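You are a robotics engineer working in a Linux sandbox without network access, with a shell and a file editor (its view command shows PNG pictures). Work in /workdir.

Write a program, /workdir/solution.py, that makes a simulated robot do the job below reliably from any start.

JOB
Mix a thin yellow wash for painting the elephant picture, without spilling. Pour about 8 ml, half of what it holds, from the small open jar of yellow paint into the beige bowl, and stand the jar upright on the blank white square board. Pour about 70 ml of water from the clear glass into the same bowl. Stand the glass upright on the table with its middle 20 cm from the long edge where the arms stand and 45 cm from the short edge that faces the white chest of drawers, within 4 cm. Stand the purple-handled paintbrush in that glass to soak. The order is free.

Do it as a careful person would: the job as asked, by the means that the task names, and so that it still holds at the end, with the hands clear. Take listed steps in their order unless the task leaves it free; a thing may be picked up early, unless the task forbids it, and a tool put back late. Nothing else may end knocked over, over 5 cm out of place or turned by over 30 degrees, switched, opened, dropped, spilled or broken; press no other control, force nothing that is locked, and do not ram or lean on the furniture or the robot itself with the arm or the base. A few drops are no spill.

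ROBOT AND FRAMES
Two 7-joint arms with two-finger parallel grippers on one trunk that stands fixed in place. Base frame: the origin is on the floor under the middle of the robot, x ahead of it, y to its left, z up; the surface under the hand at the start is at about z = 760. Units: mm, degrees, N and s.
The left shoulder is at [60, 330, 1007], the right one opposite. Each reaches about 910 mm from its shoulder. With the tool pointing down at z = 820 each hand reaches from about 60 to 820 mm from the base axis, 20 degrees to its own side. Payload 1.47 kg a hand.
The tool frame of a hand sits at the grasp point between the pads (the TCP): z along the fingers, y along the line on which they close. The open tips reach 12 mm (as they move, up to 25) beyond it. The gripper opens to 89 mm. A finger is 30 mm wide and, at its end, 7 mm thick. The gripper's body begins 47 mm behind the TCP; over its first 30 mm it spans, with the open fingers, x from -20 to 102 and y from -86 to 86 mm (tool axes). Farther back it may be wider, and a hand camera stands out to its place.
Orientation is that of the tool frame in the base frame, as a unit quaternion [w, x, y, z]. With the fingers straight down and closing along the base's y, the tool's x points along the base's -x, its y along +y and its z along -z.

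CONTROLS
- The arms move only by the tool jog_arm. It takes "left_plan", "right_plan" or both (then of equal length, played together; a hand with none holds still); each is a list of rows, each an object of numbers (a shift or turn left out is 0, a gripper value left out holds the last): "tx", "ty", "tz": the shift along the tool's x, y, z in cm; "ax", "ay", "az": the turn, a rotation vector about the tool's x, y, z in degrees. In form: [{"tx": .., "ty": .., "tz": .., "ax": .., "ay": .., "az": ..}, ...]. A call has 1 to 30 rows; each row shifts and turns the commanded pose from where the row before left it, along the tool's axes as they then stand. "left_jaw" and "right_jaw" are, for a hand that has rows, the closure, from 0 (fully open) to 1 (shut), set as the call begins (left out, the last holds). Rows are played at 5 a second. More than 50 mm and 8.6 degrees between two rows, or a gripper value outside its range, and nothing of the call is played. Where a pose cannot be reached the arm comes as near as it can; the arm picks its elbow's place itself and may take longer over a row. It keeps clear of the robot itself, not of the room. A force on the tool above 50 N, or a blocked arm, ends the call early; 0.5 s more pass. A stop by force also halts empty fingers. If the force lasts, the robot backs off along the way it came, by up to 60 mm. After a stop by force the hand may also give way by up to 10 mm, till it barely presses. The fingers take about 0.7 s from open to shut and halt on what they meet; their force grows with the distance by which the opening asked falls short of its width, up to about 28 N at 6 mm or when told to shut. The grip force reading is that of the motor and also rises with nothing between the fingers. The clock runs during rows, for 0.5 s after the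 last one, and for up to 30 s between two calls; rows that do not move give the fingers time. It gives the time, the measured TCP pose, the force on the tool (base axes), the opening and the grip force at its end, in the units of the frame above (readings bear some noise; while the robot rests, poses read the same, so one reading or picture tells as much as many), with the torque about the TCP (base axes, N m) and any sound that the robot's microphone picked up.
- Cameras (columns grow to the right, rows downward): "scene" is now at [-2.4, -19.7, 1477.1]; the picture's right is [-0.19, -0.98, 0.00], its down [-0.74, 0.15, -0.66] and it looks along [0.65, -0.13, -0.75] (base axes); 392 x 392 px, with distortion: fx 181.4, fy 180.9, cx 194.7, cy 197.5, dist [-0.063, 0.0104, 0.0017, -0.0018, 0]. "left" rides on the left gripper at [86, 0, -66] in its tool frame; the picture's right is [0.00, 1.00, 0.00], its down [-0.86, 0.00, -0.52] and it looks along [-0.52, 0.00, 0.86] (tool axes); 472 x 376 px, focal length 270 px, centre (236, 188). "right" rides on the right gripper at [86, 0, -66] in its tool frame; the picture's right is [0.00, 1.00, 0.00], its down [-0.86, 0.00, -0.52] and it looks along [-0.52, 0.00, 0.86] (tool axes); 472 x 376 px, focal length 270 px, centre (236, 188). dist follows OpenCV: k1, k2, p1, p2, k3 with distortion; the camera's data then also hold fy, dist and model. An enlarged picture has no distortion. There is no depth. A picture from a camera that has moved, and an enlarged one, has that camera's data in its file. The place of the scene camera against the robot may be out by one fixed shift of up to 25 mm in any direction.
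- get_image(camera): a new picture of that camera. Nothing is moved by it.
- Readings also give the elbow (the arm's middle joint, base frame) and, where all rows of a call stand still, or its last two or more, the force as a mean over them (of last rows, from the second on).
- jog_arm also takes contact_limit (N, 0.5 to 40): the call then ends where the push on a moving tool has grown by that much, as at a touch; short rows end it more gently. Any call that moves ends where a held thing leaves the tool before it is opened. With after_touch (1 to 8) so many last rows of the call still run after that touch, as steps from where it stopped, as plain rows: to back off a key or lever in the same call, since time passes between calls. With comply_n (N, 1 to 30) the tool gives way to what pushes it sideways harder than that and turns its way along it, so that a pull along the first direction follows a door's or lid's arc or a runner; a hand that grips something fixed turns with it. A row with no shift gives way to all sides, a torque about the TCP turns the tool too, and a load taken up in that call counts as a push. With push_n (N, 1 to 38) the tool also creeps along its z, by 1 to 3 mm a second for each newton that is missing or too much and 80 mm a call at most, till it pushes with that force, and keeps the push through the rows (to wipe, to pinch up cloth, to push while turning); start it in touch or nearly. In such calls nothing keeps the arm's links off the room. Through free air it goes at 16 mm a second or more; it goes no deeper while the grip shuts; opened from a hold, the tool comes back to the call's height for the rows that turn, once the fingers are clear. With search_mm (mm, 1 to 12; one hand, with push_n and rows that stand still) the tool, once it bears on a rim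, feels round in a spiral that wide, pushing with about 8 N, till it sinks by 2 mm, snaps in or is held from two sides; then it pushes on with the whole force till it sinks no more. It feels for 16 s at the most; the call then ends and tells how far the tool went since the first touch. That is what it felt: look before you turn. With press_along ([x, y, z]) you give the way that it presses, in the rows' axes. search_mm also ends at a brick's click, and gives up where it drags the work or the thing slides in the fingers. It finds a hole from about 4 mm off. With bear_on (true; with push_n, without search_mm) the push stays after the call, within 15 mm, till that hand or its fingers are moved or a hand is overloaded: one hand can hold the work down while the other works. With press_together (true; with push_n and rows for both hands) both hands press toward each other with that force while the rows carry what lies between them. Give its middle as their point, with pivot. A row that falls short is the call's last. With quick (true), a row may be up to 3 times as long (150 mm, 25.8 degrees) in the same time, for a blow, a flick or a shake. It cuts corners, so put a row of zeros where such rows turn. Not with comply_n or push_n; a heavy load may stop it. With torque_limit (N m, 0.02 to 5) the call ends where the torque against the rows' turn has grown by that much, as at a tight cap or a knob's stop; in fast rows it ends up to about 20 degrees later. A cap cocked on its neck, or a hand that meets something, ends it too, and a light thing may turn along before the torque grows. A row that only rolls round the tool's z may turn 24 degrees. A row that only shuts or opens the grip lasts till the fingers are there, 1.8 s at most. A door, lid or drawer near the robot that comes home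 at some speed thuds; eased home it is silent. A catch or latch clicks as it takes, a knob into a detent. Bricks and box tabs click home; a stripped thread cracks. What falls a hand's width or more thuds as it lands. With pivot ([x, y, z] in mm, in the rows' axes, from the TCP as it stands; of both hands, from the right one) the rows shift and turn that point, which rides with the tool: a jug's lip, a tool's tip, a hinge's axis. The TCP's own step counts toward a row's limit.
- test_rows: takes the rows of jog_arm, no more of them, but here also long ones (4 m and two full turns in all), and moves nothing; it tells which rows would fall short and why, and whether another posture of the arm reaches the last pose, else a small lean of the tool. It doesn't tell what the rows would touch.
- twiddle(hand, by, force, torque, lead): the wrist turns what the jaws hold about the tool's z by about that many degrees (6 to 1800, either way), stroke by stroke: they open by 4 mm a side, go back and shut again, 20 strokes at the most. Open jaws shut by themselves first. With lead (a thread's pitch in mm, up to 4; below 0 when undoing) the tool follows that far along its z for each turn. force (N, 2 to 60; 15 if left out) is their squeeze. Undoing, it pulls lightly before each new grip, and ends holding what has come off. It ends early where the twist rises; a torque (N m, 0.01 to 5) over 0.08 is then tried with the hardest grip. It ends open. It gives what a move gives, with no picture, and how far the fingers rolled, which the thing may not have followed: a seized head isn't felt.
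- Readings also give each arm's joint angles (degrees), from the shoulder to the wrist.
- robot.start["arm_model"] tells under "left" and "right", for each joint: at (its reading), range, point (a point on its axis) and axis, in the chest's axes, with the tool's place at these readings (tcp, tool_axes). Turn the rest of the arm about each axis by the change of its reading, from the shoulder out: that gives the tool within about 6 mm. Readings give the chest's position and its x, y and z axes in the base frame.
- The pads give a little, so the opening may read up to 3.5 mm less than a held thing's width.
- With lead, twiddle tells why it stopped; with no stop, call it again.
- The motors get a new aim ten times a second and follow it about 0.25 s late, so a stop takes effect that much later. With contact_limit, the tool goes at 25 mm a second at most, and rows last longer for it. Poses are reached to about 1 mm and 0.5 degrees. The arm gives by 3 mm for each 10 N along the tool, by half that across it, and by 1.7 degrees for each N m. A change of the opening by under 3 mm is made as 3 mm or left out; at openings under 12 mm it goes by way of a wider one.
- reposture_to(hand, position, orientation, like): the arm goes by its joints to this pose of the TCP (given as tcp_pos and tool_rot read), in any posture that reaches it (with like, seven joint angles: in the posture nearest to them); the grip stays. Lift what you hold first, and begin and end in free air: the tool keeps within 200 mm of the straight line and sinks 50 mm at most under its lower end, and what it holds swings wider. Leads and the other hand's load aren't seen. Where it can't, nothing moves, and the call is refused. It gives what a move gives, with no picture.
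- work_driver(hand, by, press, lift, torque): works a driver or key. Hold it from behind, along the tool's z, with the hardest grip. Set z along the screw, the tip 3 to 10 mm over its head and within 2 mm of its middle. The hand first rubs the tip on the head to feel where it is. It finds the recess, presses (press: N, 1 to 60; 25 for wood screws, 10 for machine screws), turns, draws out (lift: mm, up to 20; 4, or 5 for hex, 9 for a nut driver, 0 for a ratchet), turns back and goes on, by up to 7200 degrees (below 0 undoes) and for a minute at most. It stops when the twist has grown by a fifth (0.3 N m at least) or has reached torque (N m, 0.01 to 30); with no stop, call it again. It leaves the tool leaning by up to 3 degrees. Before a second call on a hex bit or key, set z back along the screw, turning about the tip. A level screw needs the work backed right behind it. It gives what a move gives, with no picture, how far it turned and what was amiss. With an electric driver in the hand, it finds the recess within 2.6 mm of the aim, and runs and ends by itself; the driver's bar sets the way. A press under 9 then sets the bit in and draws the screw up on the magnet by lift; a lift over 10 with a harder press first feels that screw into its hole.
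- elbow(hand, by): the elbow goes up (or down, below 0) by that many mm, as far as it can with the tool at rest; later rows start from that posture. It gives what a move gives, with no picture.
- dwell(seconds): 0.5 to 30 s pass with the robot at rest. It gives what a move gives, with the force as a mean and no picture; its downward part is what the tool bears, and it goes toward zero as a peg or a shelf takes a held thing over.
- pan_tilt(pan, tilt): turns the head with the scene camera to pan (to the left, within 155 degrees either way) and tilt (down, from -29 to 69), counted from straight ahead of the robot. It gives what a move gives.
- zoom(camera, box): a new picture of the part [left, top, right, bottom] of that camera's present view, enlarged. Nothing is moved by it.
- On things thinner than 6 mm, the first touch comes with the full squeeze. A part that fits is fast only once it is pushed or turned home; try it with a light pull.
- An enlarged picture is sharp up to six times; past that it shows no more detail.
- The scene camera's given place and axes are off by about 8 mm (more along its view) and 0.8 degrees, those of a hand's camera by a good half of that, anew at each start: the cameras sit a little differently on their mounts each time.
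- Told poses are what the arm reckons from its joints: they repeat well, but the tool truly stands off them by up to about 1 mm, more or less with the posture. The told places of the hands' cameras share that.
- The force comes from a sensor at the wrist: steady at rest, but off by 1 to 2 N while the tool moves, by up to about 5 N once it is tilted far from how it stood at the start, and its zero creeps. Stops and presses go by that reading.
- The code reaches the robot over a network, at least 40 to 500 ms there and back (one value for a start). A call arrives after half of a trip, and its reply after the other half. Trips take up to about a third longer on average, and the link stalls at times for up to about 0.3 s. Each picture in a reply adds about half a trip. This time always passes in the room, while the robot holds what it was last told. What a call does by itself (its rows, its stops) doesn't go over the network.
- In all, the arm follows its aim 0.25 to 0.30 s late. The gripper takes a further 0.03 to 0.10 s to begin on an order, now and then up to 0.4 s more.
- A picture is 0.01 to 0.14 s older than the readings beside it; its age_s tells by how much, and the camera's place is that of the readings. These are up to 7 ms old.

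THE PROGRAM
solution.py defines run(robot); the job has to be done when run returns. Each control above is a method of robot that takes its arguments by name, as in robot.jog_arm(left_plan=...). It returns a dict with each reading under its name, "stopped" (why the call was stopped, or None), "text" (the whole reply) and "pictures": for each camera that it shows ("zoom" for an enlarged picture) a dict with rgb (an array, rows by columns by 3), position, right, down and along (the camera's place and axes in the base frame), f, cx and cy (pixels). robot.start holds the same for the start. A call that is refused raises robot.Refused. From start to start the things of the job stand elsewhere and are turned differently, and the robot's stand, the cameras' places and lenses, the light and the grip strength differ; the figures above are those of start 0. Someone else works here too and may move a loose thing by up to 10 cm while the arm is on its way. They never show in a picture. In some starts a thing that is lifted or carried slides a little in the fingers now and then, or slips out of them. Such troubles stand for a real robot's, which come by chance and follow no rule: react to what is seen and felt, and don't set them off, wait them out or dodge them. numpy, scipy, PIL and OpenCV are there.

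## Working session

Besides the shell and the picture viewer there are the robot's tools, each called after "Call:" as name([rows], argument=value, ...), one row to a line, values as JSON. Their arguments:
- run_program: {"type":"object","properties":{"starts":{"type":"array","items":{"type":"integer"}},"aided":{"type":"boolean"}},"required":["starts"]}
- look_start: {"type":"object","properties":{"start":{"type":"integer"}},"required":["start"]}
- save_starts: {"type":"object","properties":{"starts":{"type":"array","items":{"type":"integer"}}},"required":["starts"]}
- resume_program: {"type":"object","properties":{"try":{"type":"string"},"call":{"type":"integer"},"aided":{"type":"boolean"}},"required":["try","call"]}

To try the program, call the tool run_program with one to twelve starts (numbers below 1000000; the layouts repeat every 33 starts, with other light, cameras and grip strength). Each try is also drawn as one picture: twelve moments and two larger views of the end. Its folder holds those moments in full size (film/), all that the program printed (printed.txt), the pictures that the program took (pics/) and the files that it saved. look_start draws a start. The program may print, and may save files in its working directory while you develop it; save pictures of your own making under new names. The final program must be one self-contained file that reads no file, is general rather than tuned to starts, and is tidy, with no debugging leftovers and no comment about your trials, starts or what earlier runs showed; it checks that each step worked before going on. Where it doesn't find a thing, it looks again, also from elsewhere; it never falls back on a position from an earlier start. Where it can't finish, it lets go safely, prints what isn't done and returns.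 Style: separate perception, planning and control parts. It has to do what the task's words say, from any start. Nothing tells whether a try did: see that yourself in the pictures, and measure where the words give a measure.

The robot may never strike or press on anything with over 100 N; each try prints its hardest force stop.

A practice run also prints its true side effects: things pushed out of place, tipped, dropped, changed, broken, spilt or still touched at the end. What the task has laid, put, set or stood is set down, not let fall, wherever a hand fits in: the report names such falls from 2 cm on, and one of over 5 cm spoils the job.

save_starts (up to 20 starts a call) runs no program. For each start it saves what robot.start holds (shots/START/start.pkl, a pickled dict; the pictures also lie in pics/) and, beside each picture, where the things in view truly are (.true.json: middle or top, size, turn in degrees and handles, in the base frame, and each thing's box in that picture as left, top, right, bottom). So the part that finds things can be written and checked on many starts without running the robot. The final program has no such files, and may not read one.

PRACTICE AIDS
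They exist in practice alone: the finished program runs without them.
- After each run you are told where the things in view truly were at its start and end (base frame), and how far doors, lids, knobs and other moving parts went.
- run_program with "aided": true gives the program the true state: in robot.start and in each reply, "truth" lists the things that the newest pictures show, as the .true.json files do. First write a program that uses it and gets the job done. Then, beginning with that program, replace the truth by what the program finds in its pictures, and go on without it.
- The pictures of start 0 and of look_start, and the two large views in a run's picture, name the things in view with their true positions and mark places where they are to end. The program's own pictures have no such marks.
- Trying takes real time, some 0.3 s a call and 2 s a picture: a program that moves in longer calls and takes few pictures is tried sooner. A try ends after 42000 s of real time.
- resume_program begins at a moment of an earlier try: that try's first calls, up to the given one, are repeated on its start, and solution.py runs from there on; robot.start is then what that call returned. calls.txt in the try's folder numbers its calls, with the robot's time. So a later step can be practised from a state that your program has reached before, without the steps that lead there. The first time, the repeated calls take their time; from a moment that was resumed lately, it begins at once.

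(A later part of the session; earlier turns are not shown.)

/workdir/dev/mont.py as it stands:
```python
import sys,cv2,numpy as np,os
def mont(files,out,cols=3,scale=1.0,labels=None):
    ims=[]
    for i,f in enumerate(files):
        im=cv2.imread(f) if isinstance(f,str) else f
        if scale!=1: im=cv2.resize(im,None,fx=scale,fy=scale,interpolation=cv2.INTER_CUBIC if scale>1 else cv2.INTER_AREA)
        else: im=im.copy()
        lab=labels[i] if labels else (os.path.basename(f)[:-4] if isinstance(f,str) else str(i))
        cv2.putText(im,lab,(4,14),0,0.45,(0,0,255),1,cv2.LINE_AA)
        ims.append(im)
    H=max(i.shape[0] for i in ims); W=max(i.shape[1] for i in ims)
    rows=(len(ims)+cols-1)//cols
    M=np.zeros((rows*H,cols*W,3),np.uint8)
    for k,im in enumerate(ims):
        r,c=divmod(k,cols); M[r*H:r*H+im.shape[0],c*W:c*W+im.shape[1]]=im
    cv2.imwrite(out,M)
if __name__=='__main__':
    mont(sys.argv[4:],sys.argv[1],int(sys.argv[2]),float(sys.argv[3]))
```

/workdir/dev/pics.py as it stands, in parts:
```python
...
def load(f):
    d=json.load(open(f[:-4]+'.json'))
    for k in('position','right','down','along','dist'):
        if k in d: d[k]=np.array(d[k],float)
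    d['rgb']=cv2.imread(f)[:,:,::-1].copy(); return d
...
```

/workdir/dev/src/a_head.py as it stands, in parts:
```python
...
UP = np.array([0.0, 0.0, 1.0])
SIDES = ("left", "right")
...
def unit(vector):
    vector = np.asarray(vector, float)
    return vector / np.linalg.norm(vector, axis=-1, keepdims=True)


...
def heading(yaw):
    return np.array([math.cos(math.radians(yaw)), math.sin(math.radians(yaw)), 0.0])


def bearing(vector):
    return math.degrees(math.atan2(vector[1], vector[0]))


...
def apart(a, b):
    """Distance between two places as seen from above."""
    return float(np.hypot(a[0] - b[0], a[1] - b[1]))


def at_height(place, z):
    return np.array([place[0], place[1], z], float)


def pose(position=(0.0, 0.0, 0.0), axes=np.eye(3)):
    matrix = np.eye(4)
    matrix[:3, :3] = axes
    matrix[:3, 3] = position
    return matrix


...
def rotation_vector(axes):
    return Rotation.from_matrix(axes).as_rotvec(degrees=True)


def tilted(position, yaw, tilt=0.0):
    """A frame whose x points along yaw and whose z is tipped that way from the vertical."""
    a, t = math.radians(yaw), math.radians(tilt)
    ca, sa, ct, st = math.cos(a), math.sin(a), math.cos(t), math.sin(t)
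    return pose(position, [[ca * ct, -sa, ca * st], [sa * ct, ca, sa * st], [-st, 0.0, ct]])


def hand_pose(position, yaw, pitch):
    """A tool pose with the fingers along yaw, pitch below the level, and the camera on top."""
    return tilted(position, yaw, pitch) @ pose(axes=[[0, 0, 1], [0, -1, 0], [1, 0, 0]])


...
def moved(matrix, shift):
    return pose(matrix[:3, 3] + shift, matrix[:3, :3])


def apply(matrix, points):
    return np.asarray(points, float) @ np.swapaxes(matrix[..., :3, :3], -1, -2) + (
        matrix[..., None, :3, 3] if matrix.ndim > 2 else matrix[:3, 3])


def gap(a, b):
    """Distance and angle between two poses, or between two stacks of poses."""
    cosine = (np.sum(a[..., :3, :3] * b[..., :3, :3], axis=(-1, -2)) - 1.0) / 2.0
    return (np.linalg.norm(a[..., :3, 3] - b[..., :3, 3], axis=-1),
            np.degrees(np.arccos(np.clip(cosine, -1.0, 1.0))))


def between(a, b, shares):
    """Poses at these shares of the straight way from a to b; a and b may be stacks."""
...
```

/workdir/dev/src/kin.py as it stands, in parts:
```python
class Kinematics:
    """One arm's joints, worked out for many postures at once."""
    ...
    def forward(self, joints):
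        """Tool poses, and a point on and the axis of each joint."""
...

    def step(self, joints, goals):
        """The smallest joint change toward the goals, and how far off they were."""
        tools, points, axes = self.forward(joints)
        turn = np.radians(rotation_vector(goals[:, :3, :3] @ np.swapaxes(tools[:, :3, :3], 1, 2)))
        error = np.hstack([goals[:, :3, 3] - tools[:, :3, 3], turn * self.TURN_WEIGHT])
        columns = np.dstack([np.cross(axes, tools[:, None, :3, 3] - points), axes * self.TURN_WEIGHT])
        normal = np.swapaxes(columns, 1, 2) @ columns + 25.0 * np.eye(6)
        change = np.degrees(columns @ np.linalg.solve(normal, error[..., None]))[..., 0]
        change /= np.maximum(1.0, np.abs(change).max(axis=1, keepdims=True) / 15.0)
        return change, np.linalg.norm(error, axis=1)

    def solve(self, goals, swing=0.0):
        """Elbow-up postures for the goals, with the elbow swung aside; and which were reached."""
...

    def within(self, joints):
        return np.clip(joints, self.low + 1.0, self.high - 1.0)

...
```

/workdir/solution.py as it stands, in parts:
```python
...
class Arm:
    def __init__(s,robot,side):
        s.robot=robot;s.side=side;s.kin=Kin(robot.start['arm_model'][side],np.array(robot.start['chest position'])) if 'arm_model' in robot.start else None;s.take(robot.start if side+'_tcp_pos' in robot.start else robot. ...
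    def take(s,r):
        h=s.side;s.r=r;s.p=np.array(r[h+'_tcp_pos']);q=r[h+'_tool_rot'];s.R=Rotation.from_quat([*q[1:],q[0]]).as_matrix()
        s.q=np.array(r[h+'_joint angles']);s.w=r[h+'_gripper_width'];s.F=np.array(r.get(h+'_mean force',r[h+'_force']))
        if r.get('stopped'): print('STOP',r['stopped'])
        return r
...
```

```bash
cd /workdir/dev/src && python3 - <<'EOF'
s=open('kin.py').read()
a=s.index('    def step(');b=s.index('    def within')
s=s[:a]+'''    def step(self, joints, goals, free=np.ones(7)):
        """Joints after the smallest change toward the goals, and how far off they were before."""
        tools, points, axes = self.forward(joints)
        turn = np.radians(rotation_vector(goals[:, :3, :3] @ np.swapaxes(tools[:, :3, :3], 1, 2)))
        error = np.hstack([goals[:, :3, 3] - tools[:, :3, 3], turn * self.TURN_WEIGHT])
        columns = np.dstack([np.cross(axes, tools[:, None, :3, 3] - points), axes * self.TURN_WEIGHT])
        columns *= free[:, None]
        normal = np.swapaxes(columns, 1, 2) @ columns + 25.0 * np.eye(6)
        change = np.degrees(columns @ np.linalg.solve(normal, error[..., None]))[..., 0]
        change /= np.maximum(1.0, np.abs(change).max(axis=1, keepdims=True) / 15.0)
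        return np.clip(joints + change, self.low + 1.0, self.high - 1.0), np.linalg.norm(error, axis=1)

    def postures(self, goals, swings=(0.0,)):
        """Distinct elbow-up postures that reach the goals, and the index of the goal of each."""
        seeds = [[0.0, 20.0, swing, 100.0, twist, 55.0, -twist] for swing in swings for twist in (0, -90, 90)]
        index = np.repeat(np.arange(len(goals)), len(seeds))
        joints = np.tile(seeds, (len(goals), 1))
        reach = goals[index, :3, 3] - 200.0 * goals[index, :3, 2] - self.shoulder
        joints[:, 0] = np.degrees(np.arctan2(reach[:, 1], reach[:, 0])) * np.sign(self.axes[0, 2])
        for _ in range(35):
            joints, error = self.step(joints, goals[index], free=np.array([1, 1, 0, 1, 1, 1, 1.0]))
        good = error < 0.5
        _, first = np.unique(np.column_stack([index, np.round(joints / 5.0)])[good], axis=0, return_index=True)
        return joints[good][first], index[good][first]

    def strain(self, joints):
        """Zero for an easy posture, about one at a joint limit or a singular posture."""
        room = np.minimum(joints - self.low, self.high - joints).min(axis=1)
        swing = np.abs(np.sin(np.radians(joints[:, 1])) * np.sin(np.radians(joints[:, 2])))
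        return (np.maximum(0.0, 1.0 - (room - 3.0) / 22.0) ** 2
                + np.maximum(0.0, 1.0 - (joints[:, 3] - 30.0) / 20.0) ** 2
                + 0.5 * np.maximum(0.0, 1.0 - np.abs(joints[:, 5]) / 30.0) ** 2
                + 0.3 * swing ** 2)

    def follow(self, joints, routes):
        """Plays straight legs through the routes' poses; gives the postures on the way and a cost."""
        start = self.forward(joints)[0]
        track, worst, travel = [joints], self.strain(joints), np.zeros(len(joints))
        for goal in np.swapaxes(routes, 0, 1):
            length, angle = gap(start, goal)
            count = int(max(length.max() / 25.0, angle.max() / 5.0)) + 1
            for goals in between(start, goal, np.arange(1, count + 1) / count):
                for _ in range(3):
                    joints, error = self.step(joints, goals)
                stride = np.abs(joints - track[-1]).max(axis=1)
                haste = np.maximum(0.0, stride / 12.0 - 1.0)
                worst = np.maximum(worst, np.where(error > 5.0, np.inf, self.strain(joints) + haste))
                travel += stride
                track.append(joints)
            start = goal
        return np.swapaxes(track, 0, 1), 3.0 * worst + travel / 500.0

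'''
open('kin.py','w').write(s)
EOF
cd /workdir && cat > dev/lay.py <<'EOF'
import json,os,pickle,numpy as np
def layout(s):
    th={}
    for c in ['scene','left','right']:
        for t in json.load(open(f'/workdir/shots/{s}/pics/000_{c}.true.json'))['things']: th.setdefault(t['name'],t)
    return th
STARTS=[s for s in range(33) if s!=11]
EOF
cat > dev/t1.py <<'EOF'
import pickle,time,sys
sys.path.insert(0,'dev');from lay import *
exec(open('dev/src/a_head.py').read()+open('dev/src/kin.py').read())
np.set_printoptions(precision=0,suppress=True,linewidth=200)
d=pickle.load(open('shots/0/start.pkl','rb'))
chest=pose(d['chest position'],np.array(d['chest axes']).T)
K={h:Kinematics(d['arm_model'][h],chest) for h in SIDES}
def job(k,top,depth,back,r,bowl,dest,pitches,tilts):
    az=bearing(top-k.shoulder);opts=[(az+dy,p) for dy in(-45,-30,-15,0,15,30,45) for p in pitches]
    G=np.array([hand_pose(top-depth*UP-back*heading(y),y,p) for y,p in opts]);H=G.copy();H[:,2,3]+=70
    q,i=k.postures(H,(-35,0,35))
    if not len(q): return 'unreachable'
    tr,c=k.follow(q,np.stack([G[i],H[i]],1));o=np.argsort(c)[:40];o=o[np.isfinite(c[o])]
    R=[];Q=[];M=[]
    for j in o:
        y0,p=opts[i[j]];hold=np.linalg.inv(tilted(top,y0))@G[i[j]]
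        for y in bearing(bowl-k.shoulder)+np.arange(-120,121,20):
            if abs(y-y0)>170: continue
            P=[tilted(at_height(bowl,760+h)-10*heading(y),y,t)@pose((-r,0,0))@hold for t,h in tilts]
            R.append(P+P[-2::-1]);Q.append(tr[j,-1]);M.append((c[j],y0,p,y,hold,q[j]))
    tr,c=k.follow(np.array(Q),np.array(R));c=c+[m[0]*.5 for m in M];o=np.argsort(c)[:12];o=o[np.isfinite(c[o])]
    R=[];Q=[];M2=[]
    for j in o:
        for y in M[j][3]+np.arange(-140,141,20):
            D=tilted(at_height(dest,top[2]),y)@M[j][4];R.append([moved(D,60*UP),D,moved(D,60*UP)]);Q.append(tr[j,-1]);M2.append((c[j],j,y))
    t2,c2=k.follow(np.array(Q),np.array(R));c2=c2+[m[0] for m in M2];b=c2.argmin();m=M[M2[b][1]];t=np.vstack([tr[M2[b][1]],t2[b]])
    return f"c {m[0]:.1f} {M2[b][0]:.1f} {c2[b]:.1f} dy {m[1]-az:.0f} p {m[2]} pour {m[3]-bearing(bowl-k.shoulder):.0f} set {M2[b][2]-bearing(dest-k.shoulder):.0f} lo {t.min(0)} hi {t.max(0)}"
for s in STARTS[::int(sys.argv[1])]:
    T=layout(s);C=lambda n:np.array(T[n].get('centre',T[n].get('top')),float);t0=time.time()
    print(s,'G',job(K['right'],at_height(C('rinsing glass'),845),20,0,35,C('bead bowl'),C('craft table top')-[210,300,0],(25,30,35,40,45,50,55,60),[(0,150),(40,105),(72,80)]))
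    print(s,'J',job(K['left'],at_height(C('paint jar'),798),5,7,12,C('bead bowl'),C('blank board'),(30,35,40,45,50),[(0,110),(60,100),(120,120)]),round(time.time()-t0,1))
EOF
python3 dev/t1.py 2
```

```text
0 G c 0.0 0.4 0.5 dy 45 p 40 pour 100 set 109 lo [   4.   -3.    0.   84.  -31.   42. -150.] hi [ 32.  41.  27. 139.  67.  84. -74.]
0 J c 0.0 0.6 0.7 dy 45 p 50 pour 80 set 96 lo [  2.  -8.  -0. 113. -69.  34.  30.] hi [ 42.  30.  37. 147.  49. 102. 149.] 1.5
2 G c 0.0 0.4 0.5 dy 45 p 35 pour 80 set 94 lo [ -15.    7.    0.   57.  -24.   46. -152.] hi [ 38.  58.  17. 133.  66.  80. -63.]
2 J c 0.1 0.6 0.7 dy -45 p 50 pour -80 set -84 lo [  -9.  -11.   -0.   99.  -60.   33. -149.] hi [ 57.  39.  20. 154.  68. 111. -31.] 1.5
4 G c 0.0 0.4 0.5 dy 45 p 35 pour 100 set 76 lo [ -15.   -9.   -2.   54.  -17.   41. -151.] hi [ 15.  60.  37. 145.  64.  85. -86.]
4 J c 0.1 0.6 0.7 dy -45 p 50 pour -80 set -80 lo [  36.  -11.  -36.  103.  -50.   34. -148.] hi [ 92.  37.  -8. 153.  74. 101. -35.] 1.5
6 G c 0.0 0.4 0.5 dy 45 p 40 pour 80 set 96 lo [  -9.    1.   -3.   87.  -29.   41. -150.] hi [ 29.  39.  25. 134.  67.  77. -57.]
6 J c 0.1 0.6 0.7 dy 45 p 50 pour 80 set 94 lo [  9.  -0.  -0. 104. -68.  33.  36.] hi [ 46.  37.  25. 141.  49. 100. 148.] 1.5
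8 G c 0.0 0.4 0.5 dy 45 p 35 pour 100 set 110 lo [  -4.    6.    0.   58.  -26.   45. -150.] hi [ 38.  58.  13. 128.  65.  90. -80.]
8 J c 0.0 0.6 0.7 dy 45 p 50 pour 80 set 98 lo [  5.   2.   0. 104. -65.  35.  37.] hi [ 43.  37.  25. 139.  48.  99. 149.] 1.5
10 G c 0.0 0.4 0.5 dy 45 p 35 pour 100 set 110 lo [  -5.    4.    0.   65.  -26.   45. -150.] hi [ 34.  53.  16. 131.  68.  90. -80.]
10 J c 0.0 0.6 0.7 dy 45 p 50 pour 80 set 108 lo [  4.   2.  -0. 104. -67.  34.  37.] hi [ 42.  37.  29. 137.  47.  98. 149.] 1.5
13 G c 0.0 0.4 0.5 dy 45 p 45 pour 80 set 107 lo [  -7.    6.   -1.   91.  -33.   40. -151.] hi [ 33.  35.  13. 130.  61.  79. -53.]
13 J c 0.0 0.5 0.6 dy -45 p 50 pour -80 set -103 lo [   3.    6.   -5.   87.  -55.   35. -151.] hi [ 74.  46.  10. 135.  62. 105. -41.] 1.5
15 G c 0.0 0.5 0.6 dy 45 p 35 pour 80 set 68 lo [  -8.  -34.   -8.   94.   10.   43. -150.] hi [  3.  35.  48. 159.  78.  80. -88.]
15 J c 0.1 0.5 0.7 dy -45 p 50 pour -80 set -83 lo [  -5.  -13.  -19.   84.  -56.   33. -149.] hi [ 91.  48.  15. 156.  70. 106. -41.] 1.5
17 G c 0.0 0.4 0.5 dy 45 p 40 pour 100 set 109 lo [ -14.    4.   -3.   64.  -33.   45. -151.] hi [ 36.  53.  21. 131.  59.  85. -73.]
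17 J c 0.0 0.6 0.7 dy 45 p 50 pour 80 set 88 lo [ 17.  -8.  -4. 101. -64.  36.  29.] hi [ 50.  31.  23. 150.  52. 105. 149.] 1.5
19 G c 0.0 0.4 0.5 dy 45 p 35 pour 100 set 92 lo [ -14.  -13.   -0.   53.  -13.   41. -152.] hi [ 10.  61.  39. 148.  64.  86. -89.]
19 J c 0.1 0.6 0.7 dy -45 p 50 pour -80 set -116 lo [   1.    2.   -0.   94.  -60.   33. -151.] hi [ 76.  42.  19. 140.  72. 110. -34.] 1.4
21 G c 0.0 0.4 0.5 dy 45 p 40 pour 100 set 108 lo [ -22.   -4.   -2.   75.  -30.   43. -151.] hi [  4.  46.  25. 141.  63.  85. -75.]
21 J c 0.0 0.6 0.6 dy -45 p 30 pour -80 set -97 lo [   3.   30.  -24.   62.  -34.   46. -145.] hi [ 85.  56.  12. 102.  88.  92. -60.] 1.5
23 G c 0.0 0.4 0.5 dy 45 p 40 pour 80 set 110 lo [   3.    6.    0.   87.  -30.   41. -150.] hi [ 44.  39.  18. 127.  68.  85. -57.]
23 J c 0.0 0.7 0.8 dy 45 p 50 pour 100 set 83 lo [ 26. -15. -29.  89. -57.  38.  23.] hi [ 56.  39.  15. 158.  66. 100. 150.] 1.5
25 G c 0.0 0.3 0.5 dy 45 p 35 pour 80 set 94 lo [  -5.    9.   -9.   79.  -13.   44. -151.] hi [ 63.  45.  15. 131.  73.  80. -73.]
25 J c 0.1 0.6 0.7 dy 45 p 50 pour 80 set 105 lo [  3.  -7. -12. 113. -68.  33.  26.] hi [ 31.  30.  18. 142.  54. 107. 150.] 1.5
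27 G c 0.0 0.4 0.5 dy 45 p 40 pour 80 set 95 lo [  -1.    7.   -5.   76.  -22.   43. -149.] hi [ 63.  46.  14. 132.  64.  77. -65.]
27 J c 0.0 0.7 0.8 dy 45 p 45 pour 100 set 87 lo [ 29. -10. -35.  86. -62.  39.  25.] hi [ 51.  42.   5. 145.  66.  97. 150.] 1.5
29 G c 0.0 0.4 0.5 dy 45 p 45 pour 80 set 103 lo [  -8.    4.   -1.   83.  -33.   41. -149.] hi [ 52.  40.  19. 133.  58.  77. -55.]
29 J c 0.8 1.6 1.8 dy 15 p 40 pour 100 set 101 lo [  21.  -36. -103.   49.  -57.   14.   49.] hi [114.  68.   0. 146.  37.  77. 154.] 1.5
31 G c 0.0 0.4 0.5 dy 45 p 35 pour 100 set 113 lo [  -2.    7.   -0.   64.  -26.   45. -151.] hi [ 43.  54.  13. 127.  67.  92. -81.]
31 J c 0.1 0.6 0.7 dy 45 p 50 pour 80 set 102 lo [ 13.  -7.  -8. 109. -73.  33.  31.] hi [ 45.  33.  23. 150.  51. 103. 150.] 1.5
```

```bash
cd /workdir && cat > dev/xbase.py <<'EOF'
import json
np.set_printoptions(precision=1,suppress=True,linewidth=200)
class XH:
    def __init__(s,robot,side):
        s.robot=robot;s.side=side;st=robot.start
        r=st if side+'_tcp_pos' in st else robot.dwell(seconds=.5)
        s.kin=Kinematics(st['arm_model'][side],pose(r['chest position'],np.array(r['chest axes']).T));s.take(r);s.log=[]
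    def take(s,r):
        h=s.side;s.r=r;q=r[h+'_tool_rot'];s.T=pose(r[h+'_tcp_pos'],Rotation.from_quat([*q[1:],q[0]]).as_matrix())
        s.q=np.array(r[h+'_joint angles']);s.w=r[h+'_gripper_width'];s.F=np.array(r.get(h+'_mean force',r[h+'_force']))
        if r.get('stopped'): print('STOP',r['stopped'])
        return r
    def glide(s,goals,v=100,w=25,**k):
        if isinstance(goals,np.ndarray) and goals.ndim==2: goals=[goals]
        W=[s.T]+list(goals);dur=[max(gap(a,b)[0]/v,gap(a,b)[1]/w,1e-3) for a,b in zip(W,W[1:])];t=np.r_[0,np.cumsum(dur)]
        n=max(2,int(np.ceil(t[-1]*5*1.57)));calls=-(-n//30);n=-(-n//calls)
        for c in range(calls):
            P=[]
            for u in (c+(1-np.cos(np.pi*np.arange(1,n+1)/n))/2)/calls*t[-1]:
                i=min(len(dur)-1,np.searchsorted(t,u,'right')-1);P.append(between(W[i],W[i+1],[(u-t[i])/dur[i]])[0])
            rows=[]
            for a,b in zip([s.T]+P,P):
                d=np.linalg.inv(a)@b;rows.append(dict(zip(['tx','ty','tz','ax','ay','az'],map(float,[*d[:3,3]/10,*rotation_vector(d[:3,:3])]))))
            r=s.take(s.robot.jog_arm(**{s.side+'_plan':rows},**k))
            if r['stopped']: return r['stopped']
        e=gap(s.T,W[-1])
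        if e[0]>2 or e[1]>1: print('short',e,s.q)
    def jaw(s,width,n=6): return s.take(s.robot.jog_arm(**{s.side+'_plan':[{'tx':0.}]*n,s.side+'_jaw':float(np.clip(1-width/89,0,1))}))
    def jump(s,T,q=None):
        if q is None:
            Q,_=s.kin.postures(T[None],(0,-30,30));q=Q[np.argmin(s.kin.strain(Q)+abs(Q[:,2])/300+abs(Q[:,4])/500)]
        r=Rotation.from_matrix(T[:3,:3]).as_quat()
        s.take(s.robot.reposture_to(hand=s.side,position=T[:3,3].tolist(),orientation=[float(r[3]),*map(float,r[:3])],like=list(map(float,q))))
    def rec(s,tag): s.log.append(dict(tag=tag,T=s.T.tolist(),q=s.q.tolist(),w=s.w))
    def shot(s,tag=''): s.rec(tag);return s.robot.get_image(camera=s.side)
    def zoom(s,X,radius,tag=''):
        c=apply(np.linalg.inv(s.T@CAM),X);u=236+270.2*c[0]/c[2];v=188+270.2*c[1]/c[2];h=min(188,max(376/12,radius*270/c[2]));w=h*472/376
        u=np.clip(u,w,472-w);v=np.clip(v,h,376-h);s.rec(tag)
        return s.robot.zoom(camera=s.side,box=[float(u-w),float(v-h),float(u+w),float(v+h)])
    def weigh(s,t=1.5): s.take(s.robot.dwell(seconds=t));return s.F[2]
CAM=pose((86,0,-65.5),unit([[0,1,0],[-.856,0,-.517],[-.517,0,.856]]).T)
def look(X,yaw,el,dist,up=8):
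    R=hand_pose((0,0,0),yaw,el-31.1+up);c=np.array(X,float)-dist*tilted((0,0,0),yaw,el)[:3,0]
    return moved(R,c-R[:3,:3]@CAM[:3,3])
def truth(r):
    T={}
    for t in r['truth']: T.setdefault(t['name'],t)
    return T
def plan_vessel(k,top,depth,back,r,bowl,dest,pitches,tilts,dys=(-45,-30,-15,0,15,30,45)):
    az=bearing(top-k.shoulder);opts=[(az+dy,p) for dy in dys for p in pitches]
    G=np.array([hand_pose(top-depth*UP-back*heading(y),y,p) for y,p in opts]);H=G.copy();H[:,2,3]+=100
    q,i=k.postures(H,(-35,0,35))
    tr,c=k.follow(q,np.stack([G[i],H[i]],1));o=np.argsort(c)[:40];o=o[np.isfinite(c[o])]
    R=[];Q=[];M=[]
    for j in o:
        y0,p=opts[i[j]];hold=np.linalg.inv(tilted(top,y0))@G[i[j]]
        for y in bearing(bowl-k.shoulder)+np.arange(-120,121,20):
            if abs(y-y0)>170: continue
            P=[tilted(at_height(bowl,760+h)-10*heading(y),y,t)@pose((-r,0,0))@hold for t,h in tilts]
            R.append(P+P[-2::-1]);Q.append(tr[j,-1]);M.append((c[j],y0,p,y,hold,q[j],G[i[j]]))
    tr,c=k.follow(np.array(Q),np.array(R));c=c+[m[0]*.5 for m in M];o=np.argsort(c)[:12];o=o[np.isfinite(c[o])]
    R=[];Q=[];M2=[]
    for j in o:
        for y in M[j][3]+np.arange(-140,141,20):
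            D=tilted(at_height(dest,top[2]),y)@M[j][4];R.append([moved(D,60*UP),D,moved(D,60*UP)]);Q.append(tr[j,-1]);M2.append((c[j],j,y))
    t2,c2=k.follow(np.array(Q),np.array(R));c2=c2+[m[0] for m in M2];b=c2.argmin();m=M[M2[b][1]]
    return dict(G=m[6],q=m[5],hold=m[4],y0=m[1],p=m[2],pour=m[3],set=M2[b][2])
EOF
cat > dev/e10.py <<'EOF'
def run(robot):
    L=XH(robot,'left');R=XH(robot,'right');T=truth(robot.start);json.dump(robot.start['truth'],open('truth.json','w'))
    C=lambda n:np.array(T[n].get('centre',T[n].get('top')),float)
    top=at_height(C('rinsing glass'),845);bowl=C('bead bowl');goal=C('craft table top')-[210,300,0]
    P=plan_vessel(R.kin,top,20,0,35,bowl,goal,(30,35,40,45,50),[(0,150),(40,105),(72,80)]);print(P['y0'],P['p'],P['pour'],P['set'])
    L.jump(look(bowl+20*UP,-90,45,430))
    G=P['G'];R.jump(moved(G,200*UP),P['q']);R.zoom(top-20*UP,70,'high');R.glide(moved(G,90*UP));R.zoom(top-20*UP,70,'hover');R.glide(G,v=50);R.shot('at')
    f0=R.weigh();R.jaw(0,8);print('w',R.w,R.r['right_grip_force'],R.F);R.shot('shut')
    if R.glide(moved(G,70*UP),v=50): return
    print('weight',R.weigh()-f0,R.w);R.shot('lifted')
    y=P['pour']
    def PP(t):
        h=np.interp(t,[0,40,72],[150,105,80]);return tilted(at_height(bowl,760+h)-15*heading(y),y,t)@pose((-35,0,0))@P['hold']
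    if R.glide(PP(0)): return
    f0=R.weigh();R.shot('staged');L.zoom(bowl+40*UP,110,'staged');t0=0
    for t in(35,42,48,54,60,66):
        R.glide([PP(a) for a in np.linspace(t0,t,8)[1:]],w=10 if t0==0 else 4);t0=t
        a=R.F[2];print(t,round(a-f0,2),round(R.weigh(1)-f0,2),round(R.weigh(2)-f0,2),R.w);L.zoom(bowl+40*UP,110,str(t))
        if t in(35,54,66): R.shot(str(t))
    R.glide([PP(a) for a in np.linspace(t0,0,12)[1:]],w=20);print('after',R.weigh()-f0);R.shot('after');L.zoom(bowl+40*UP,110,'after')
    D=tilted(at_height(goal,845),P['set'])@P['hold'];R.glide(moved(D,60*UP));R.glide(moved(D,8*UP),v=50)
    print(R.glide(moved(D,-6*UP),v=8,contact_limit=4),R.T[:3,3]-D[:3,3],R.F)
    R.jaw(89);R.shot('set');R.glide(moved(R.T,100*UP),v=60);R.zoom(at_height(goal,825),70,'left')
    json.dump(dict(left=L.log,right=R.log),open('log.json','w'))
EOF
cat dev/src/a_head.py dev/src/kin.py dev/xbase.py dev/e10.py > solution.py
```

```text
(no output)
```

Call:
run_program(starts=[0], aided=true)

```text
start 0: the program ran to its end; ended at 114 s after 56 calls; force stops 0; side effects: none; picture: runs/015_start0/film.png
truly, at the start (base frame, mm): paint jar middle [664.0, 386.0, 779.0], turned 1.0 degrees; bead bowl middle [291.0, 10.0, 781.0], turned 151.0 degrees; blank board middle [431.0, 263.0, 762.0], turned 155.0 degrees; rinsing glass middle [765.0, -136.0, 803.0], turned 117.0 degrees; craft table top top [620.0, 150.0, 760.0], turned -90.0 degrees; flat paintbrush middle [568.0, 46.0, 767.0], turned 45.0 degrees; eraser middle [520.0, -150.0, 766.0], turned -65.0 degrees; tape roll middle [530.0, -37.0, 763.0], turned 96.0 degrees; dryer switch middle [676.0, -285.0, 810.0], slid to -0.0 (shut 0.0, open 16.0); mixing cup middle [650.0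, -95.0, 776.0], turned -90.0 degrees; colouring pencil middle [571.0, -373.0, 763.0], turned -2.0 degrees; craft dryer middle [669.0, -283.0, 783.0], turned 160.0 degrees; pencil middle [634.0, -42.0, 763.0], turned -14.0 degrees; colouring pencil middle [577.0, -404.0, 763.0], turned 1.0 degrees; colouring pencil middle [583.0, -434.0, 763.0], turned 4.0 degrees; stick-on mirror middle [532.0, 469.0, 762.0], turned -90.0 degrees
truly, at the end (base frame, mm): paint jar middle [664.0, 386.0, 779.0], turned 1.0 degrees; bead bowl middle [291.0, 10.0, 781.0], turned 151.0 degrees; blank board middle [431.0, 263.0, 762.0], turned 155.0 degrees; rinsing glass middle [409.0, -147.0, 803.0], turned 171.0 degrees; craft table top top [620.0, 150.0, 760.0], turned -90.0 degrees; flat paintbrush middle [568.0, 46.0, 767.0], turned 45.0 degrees; eraser middle [520.0, -150.0, 766.0], turned -65.0 degrees; tape roll middle [530.0, -37.0, 763.0], turned 96.0 degrees; mixing cup middle [650.0, -95.0, 776.0], turned -90.0 degrees; pencil middle [634.0, -42.0, 763.0], turned -14.0 degrees; craft dryer middle [669.0, -283.0, 783.0], turned 160.0 degrees; colouring pencil middle [577.0, -404.0, 763.0], turned 1.0 degrees; colouring pencil middle [583.0, -434.0, 763.0], turned 4.0 degrees; stick-on mirror middle [541.0, 425.0, 762.0], turned -90.0 degrees; marker cap middle [593.0, 285.0, 766.0], turned 75.0 degrees; stick-on mirror middle [532.0, 469.0, 762.0], turned -90.0 degrees
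truly, parts that move: dryer switch slides from 0 (shut) to 16 (open) mm: -0 at the start, -0 to -0 on the way, -0 at the end; glue pump slides from 0 (shut) to 13 (open) mm: -0 at the start, -0 to -0 on the way, -0 at the end
60.38315149438779 35 135.78915620696282 115.78915620696282
w 70.5 28.4 [ 0.1 -0.4 -0.1]
weight -2.95 70.5
35 -0.16 -0.2 -0.18 70.5
42 0.14 0.05 0.04 70.5
48 0.14 0.18 0.18 70.5
54 0.14 0.24 0.28 70.5
60 0.64 0.55 0.58 70.5
66 0.74 0.79 0.82 70.5
after 0.8799999999999999
STOP stopped in row 10 (right hand): the force on the tool changed by as much as was asked; the commanded pose now lies on the row's line, as far along as the tool got
stopped in row 10 (right hand): the force on the tool changed by as much as was asked; the commanded pose now lies on the row's line, as far along as the tool got [-0.5  0.6  0. ] [-0.4  0.2 -0.3]
```

```bash
cd /workdir; ls runs/015_start0/pics/*.png | wc -l; python3 dev/mont.py dev/v.png 4 0.8 $(ls runs/015_start0/pics/*.png | tail -n +4)
```

```text
23
```

View /workdir/dev/v.png

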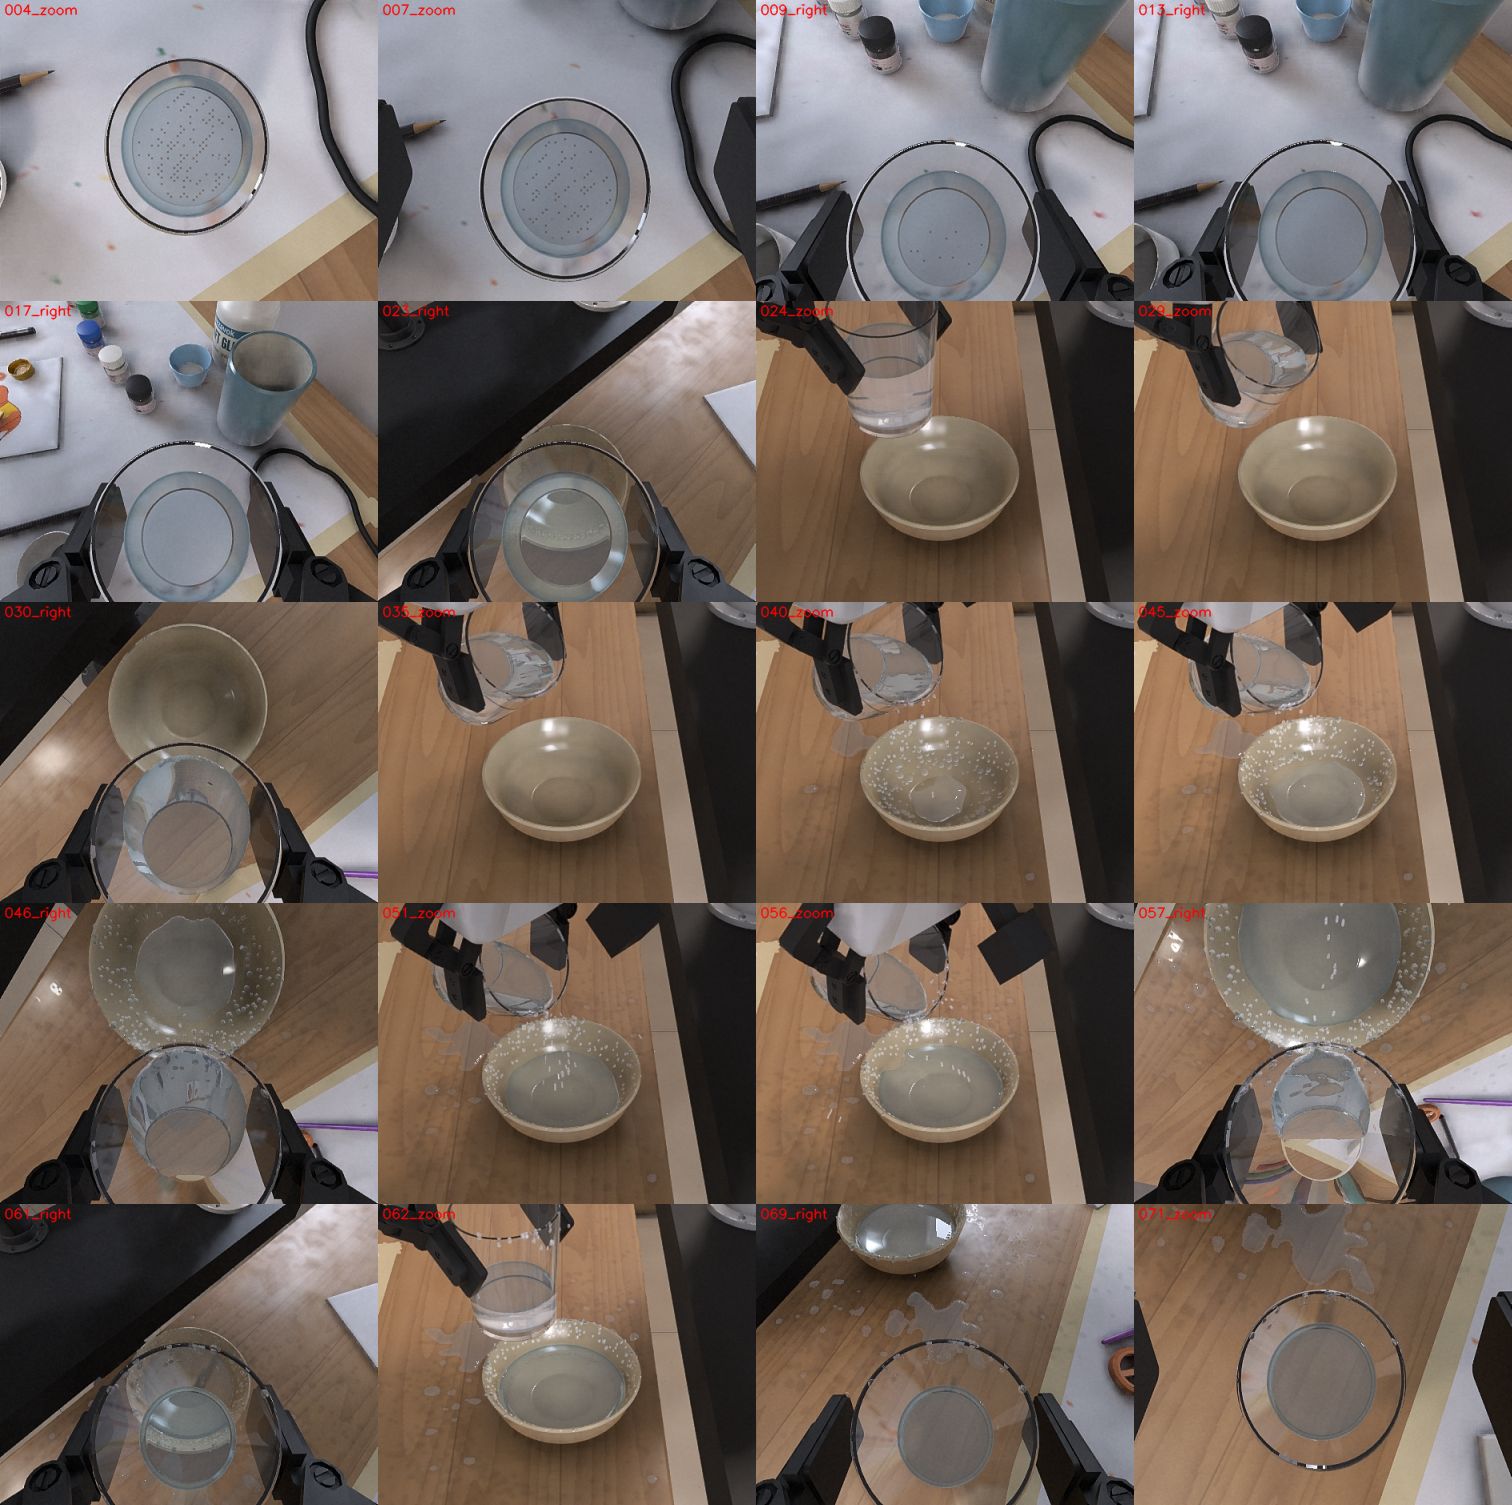

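```bash
cd /workdir; python3 dev/mont.py dev/v.png 2 1.6 runs/015_start0/pics/{040,051,056}_zoom.png runs/015_start0/pics/069_right.png; cat runs/015_start0/calls.txt | cut -c1-110 | sed -n 14,32p
```

```text
14 31.7 s jog_arm
15 36.0 s jog_arm
16 38.2 s dwell
17 38.3 s get_image
18 38.6 s zoom
19 45.1 s jog_arm
20 46.7 s dwell
21 49.4 s dwell
22 49.6 s zoom
23 49.9 s get_image
24 53.5 s jog_arm
25 55.2 s dwell
26 57.8 s dwell
27 58.0 s zoom
28 61.3 s jog_arm
29 62.9 s dwell
30 65.6 s dwell
31 65.8 s zoom
32 69.0 s jog_arm
```

View /workdir/dev/v.png

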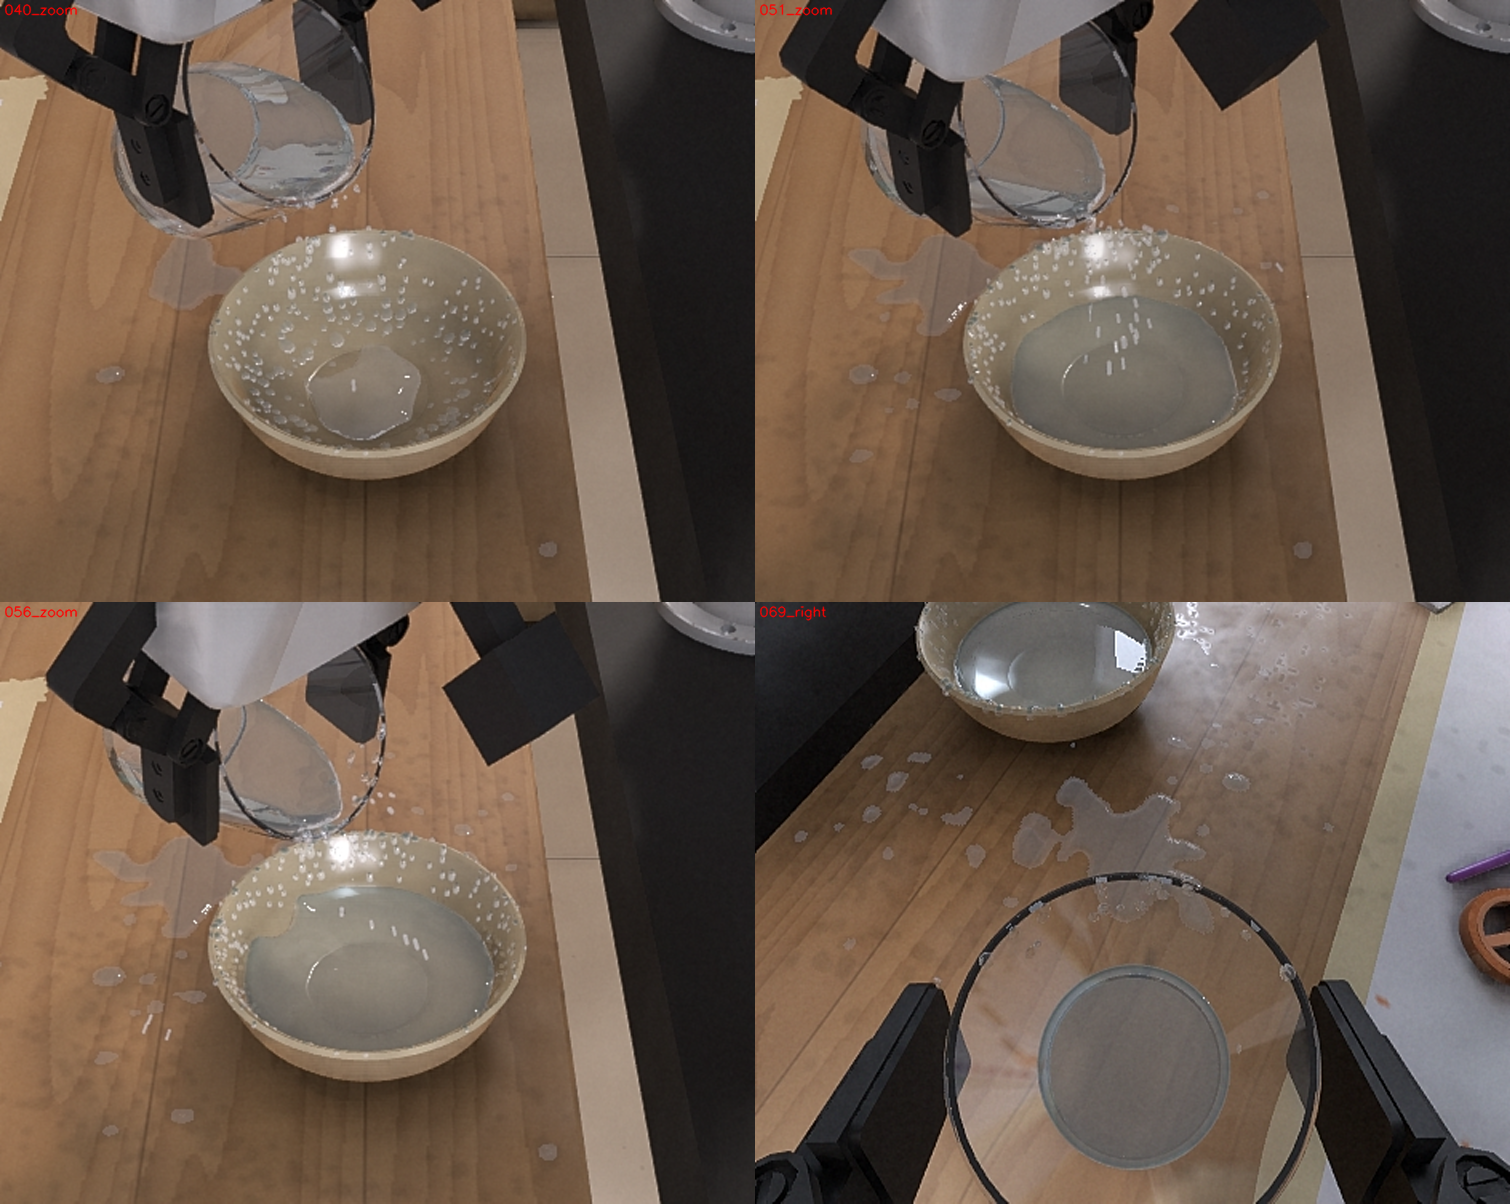

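```bash
cd /workdir && cat > dev/e11.py <<'EOF'
PAR={792:(10,8,5,62),867:(10,25,5,62),804:(0,15,5,62),873:(20,15,5,62),775:(10,40,3,64),865:(-10,25,5,62)}
def lip_height(t,s):
    b=math.radians(90-t-4.7);back=min(85.3*math.cos(b),s+63);return max(47+back*math.tan(b),8+85.3*math.sin(b))
def rows_of(h,P):
    rows=[]
    for a,b in zip([h.T]+P,P):
        d=np.linalg.inv(a)@b;rows.append(dict(zip(['tx','ty','tz','ax','ay','az'],map(float,[*d[:3,3]/10,*rotation_vector(d[:3,:3])]))))
    return rows
def run(robot):
    L=XH(robot,'left');R=XH(robot,'right');T=truth(robot.start);json.dump(robot.start['truth'],open('truth.json','w'))
    C=lambda n:np.array(T[n].get('centre',T[n].get('top')),float)
    top=at_height(C('rinsing glass'),845);bowl=C('bead bowl');goal=C('craft table top')-[210,300,0]
    s,w,dw,end=PAR[int(top[0])]
    P=plan_vessel(R.kin,top,20,0,35,bowl,goal,(30,35,40,45,50),[(0,150),(40,105),(72,80)])
    L.jump(look(bowl+20*UP,-90,45,430))
    G=P['G'];R.jump(look(top-25*UP,P['y0']-20,50,300));R.zoom(top-25*UP,65,'side');R.jump(moved(G,200*UP),P['q']);R.glide(moved(G,90*UP));R.zoom(top-20*UP,70,'hover')
    t=truth(R.shot('hover'))
    if apart(t['rinsing glass']['centre'],top)>3: print('MOVED',top,t['rinsing glass']['centre']);return
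    R.glide(G,v=50)
    f0=R.weigh();R.jaw(0,8)
    if R.glide(moved(G,70*UP),v=50): return
    W=R.weigh()-f0;R.shot('lifted')
    y=P['pour']
    def PP(t,c=bowl): return tilted(at_height(c,760+lip_height(t,s))+s*heading(y),y,t)@pose((-35,0,0))@P['hold']
    if R.glide(moved(PP(0),10*UP)): return
    f0=R.weigh();R.shot('staged');L.zoom(bowl+50*UP,100,'staged')
    R.glide([PP(a) for a in np.linspace(0,35,8)[1:]],w=15)
    up=np.linspace(35,end,int(np.ceil((end-35)/w*5))+1)[1:];seq=[*up,*[end]*dw,*np.linspace(end,30,6)[1:]]
    R.take(robot.jog_arm(right_plan=rows_of(R,[PP(a) for a in seq])))
    R.glide([PP(a) for a in np.linspace(30,0,8)[1:]],w=20);print(s,w,dw,end,'weight %.2f poured %.2f'%(W,R.weigh()-f0),P['p']);R.shot('after');L.zoom(bowl+50*UP,100,'after')
    D=tilted(at_height(goal,845),P['set'])@P['hold'];R.glide(moved(D,60*UP));R.shot('away');L.jump(look(bowl,-80,80,330));L.zoom(bowl,150,'table')
    L.jump(look(bowl+20*UP,-90,45,500))
    c=goal+[-40,-120,0];R.glide(PP(20,c));R.glide([PP(a,c) for a in np.linspace(20,80,8)[1:]]+[moved(PP(80,c),0*UP)@np.linalg.inv(P['hold'])@tilted((0,0,0),0,25)@P['hold']],w=25);R.weigh(3)
    json.dump(dict(left=L.log,right=R.log),open('log.json','w'))
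EOF
cat dev/src/a_head.py dev/src/kin.py dev/xbase.py dev/e11.py > solution.py
```

```text
(no output)
```

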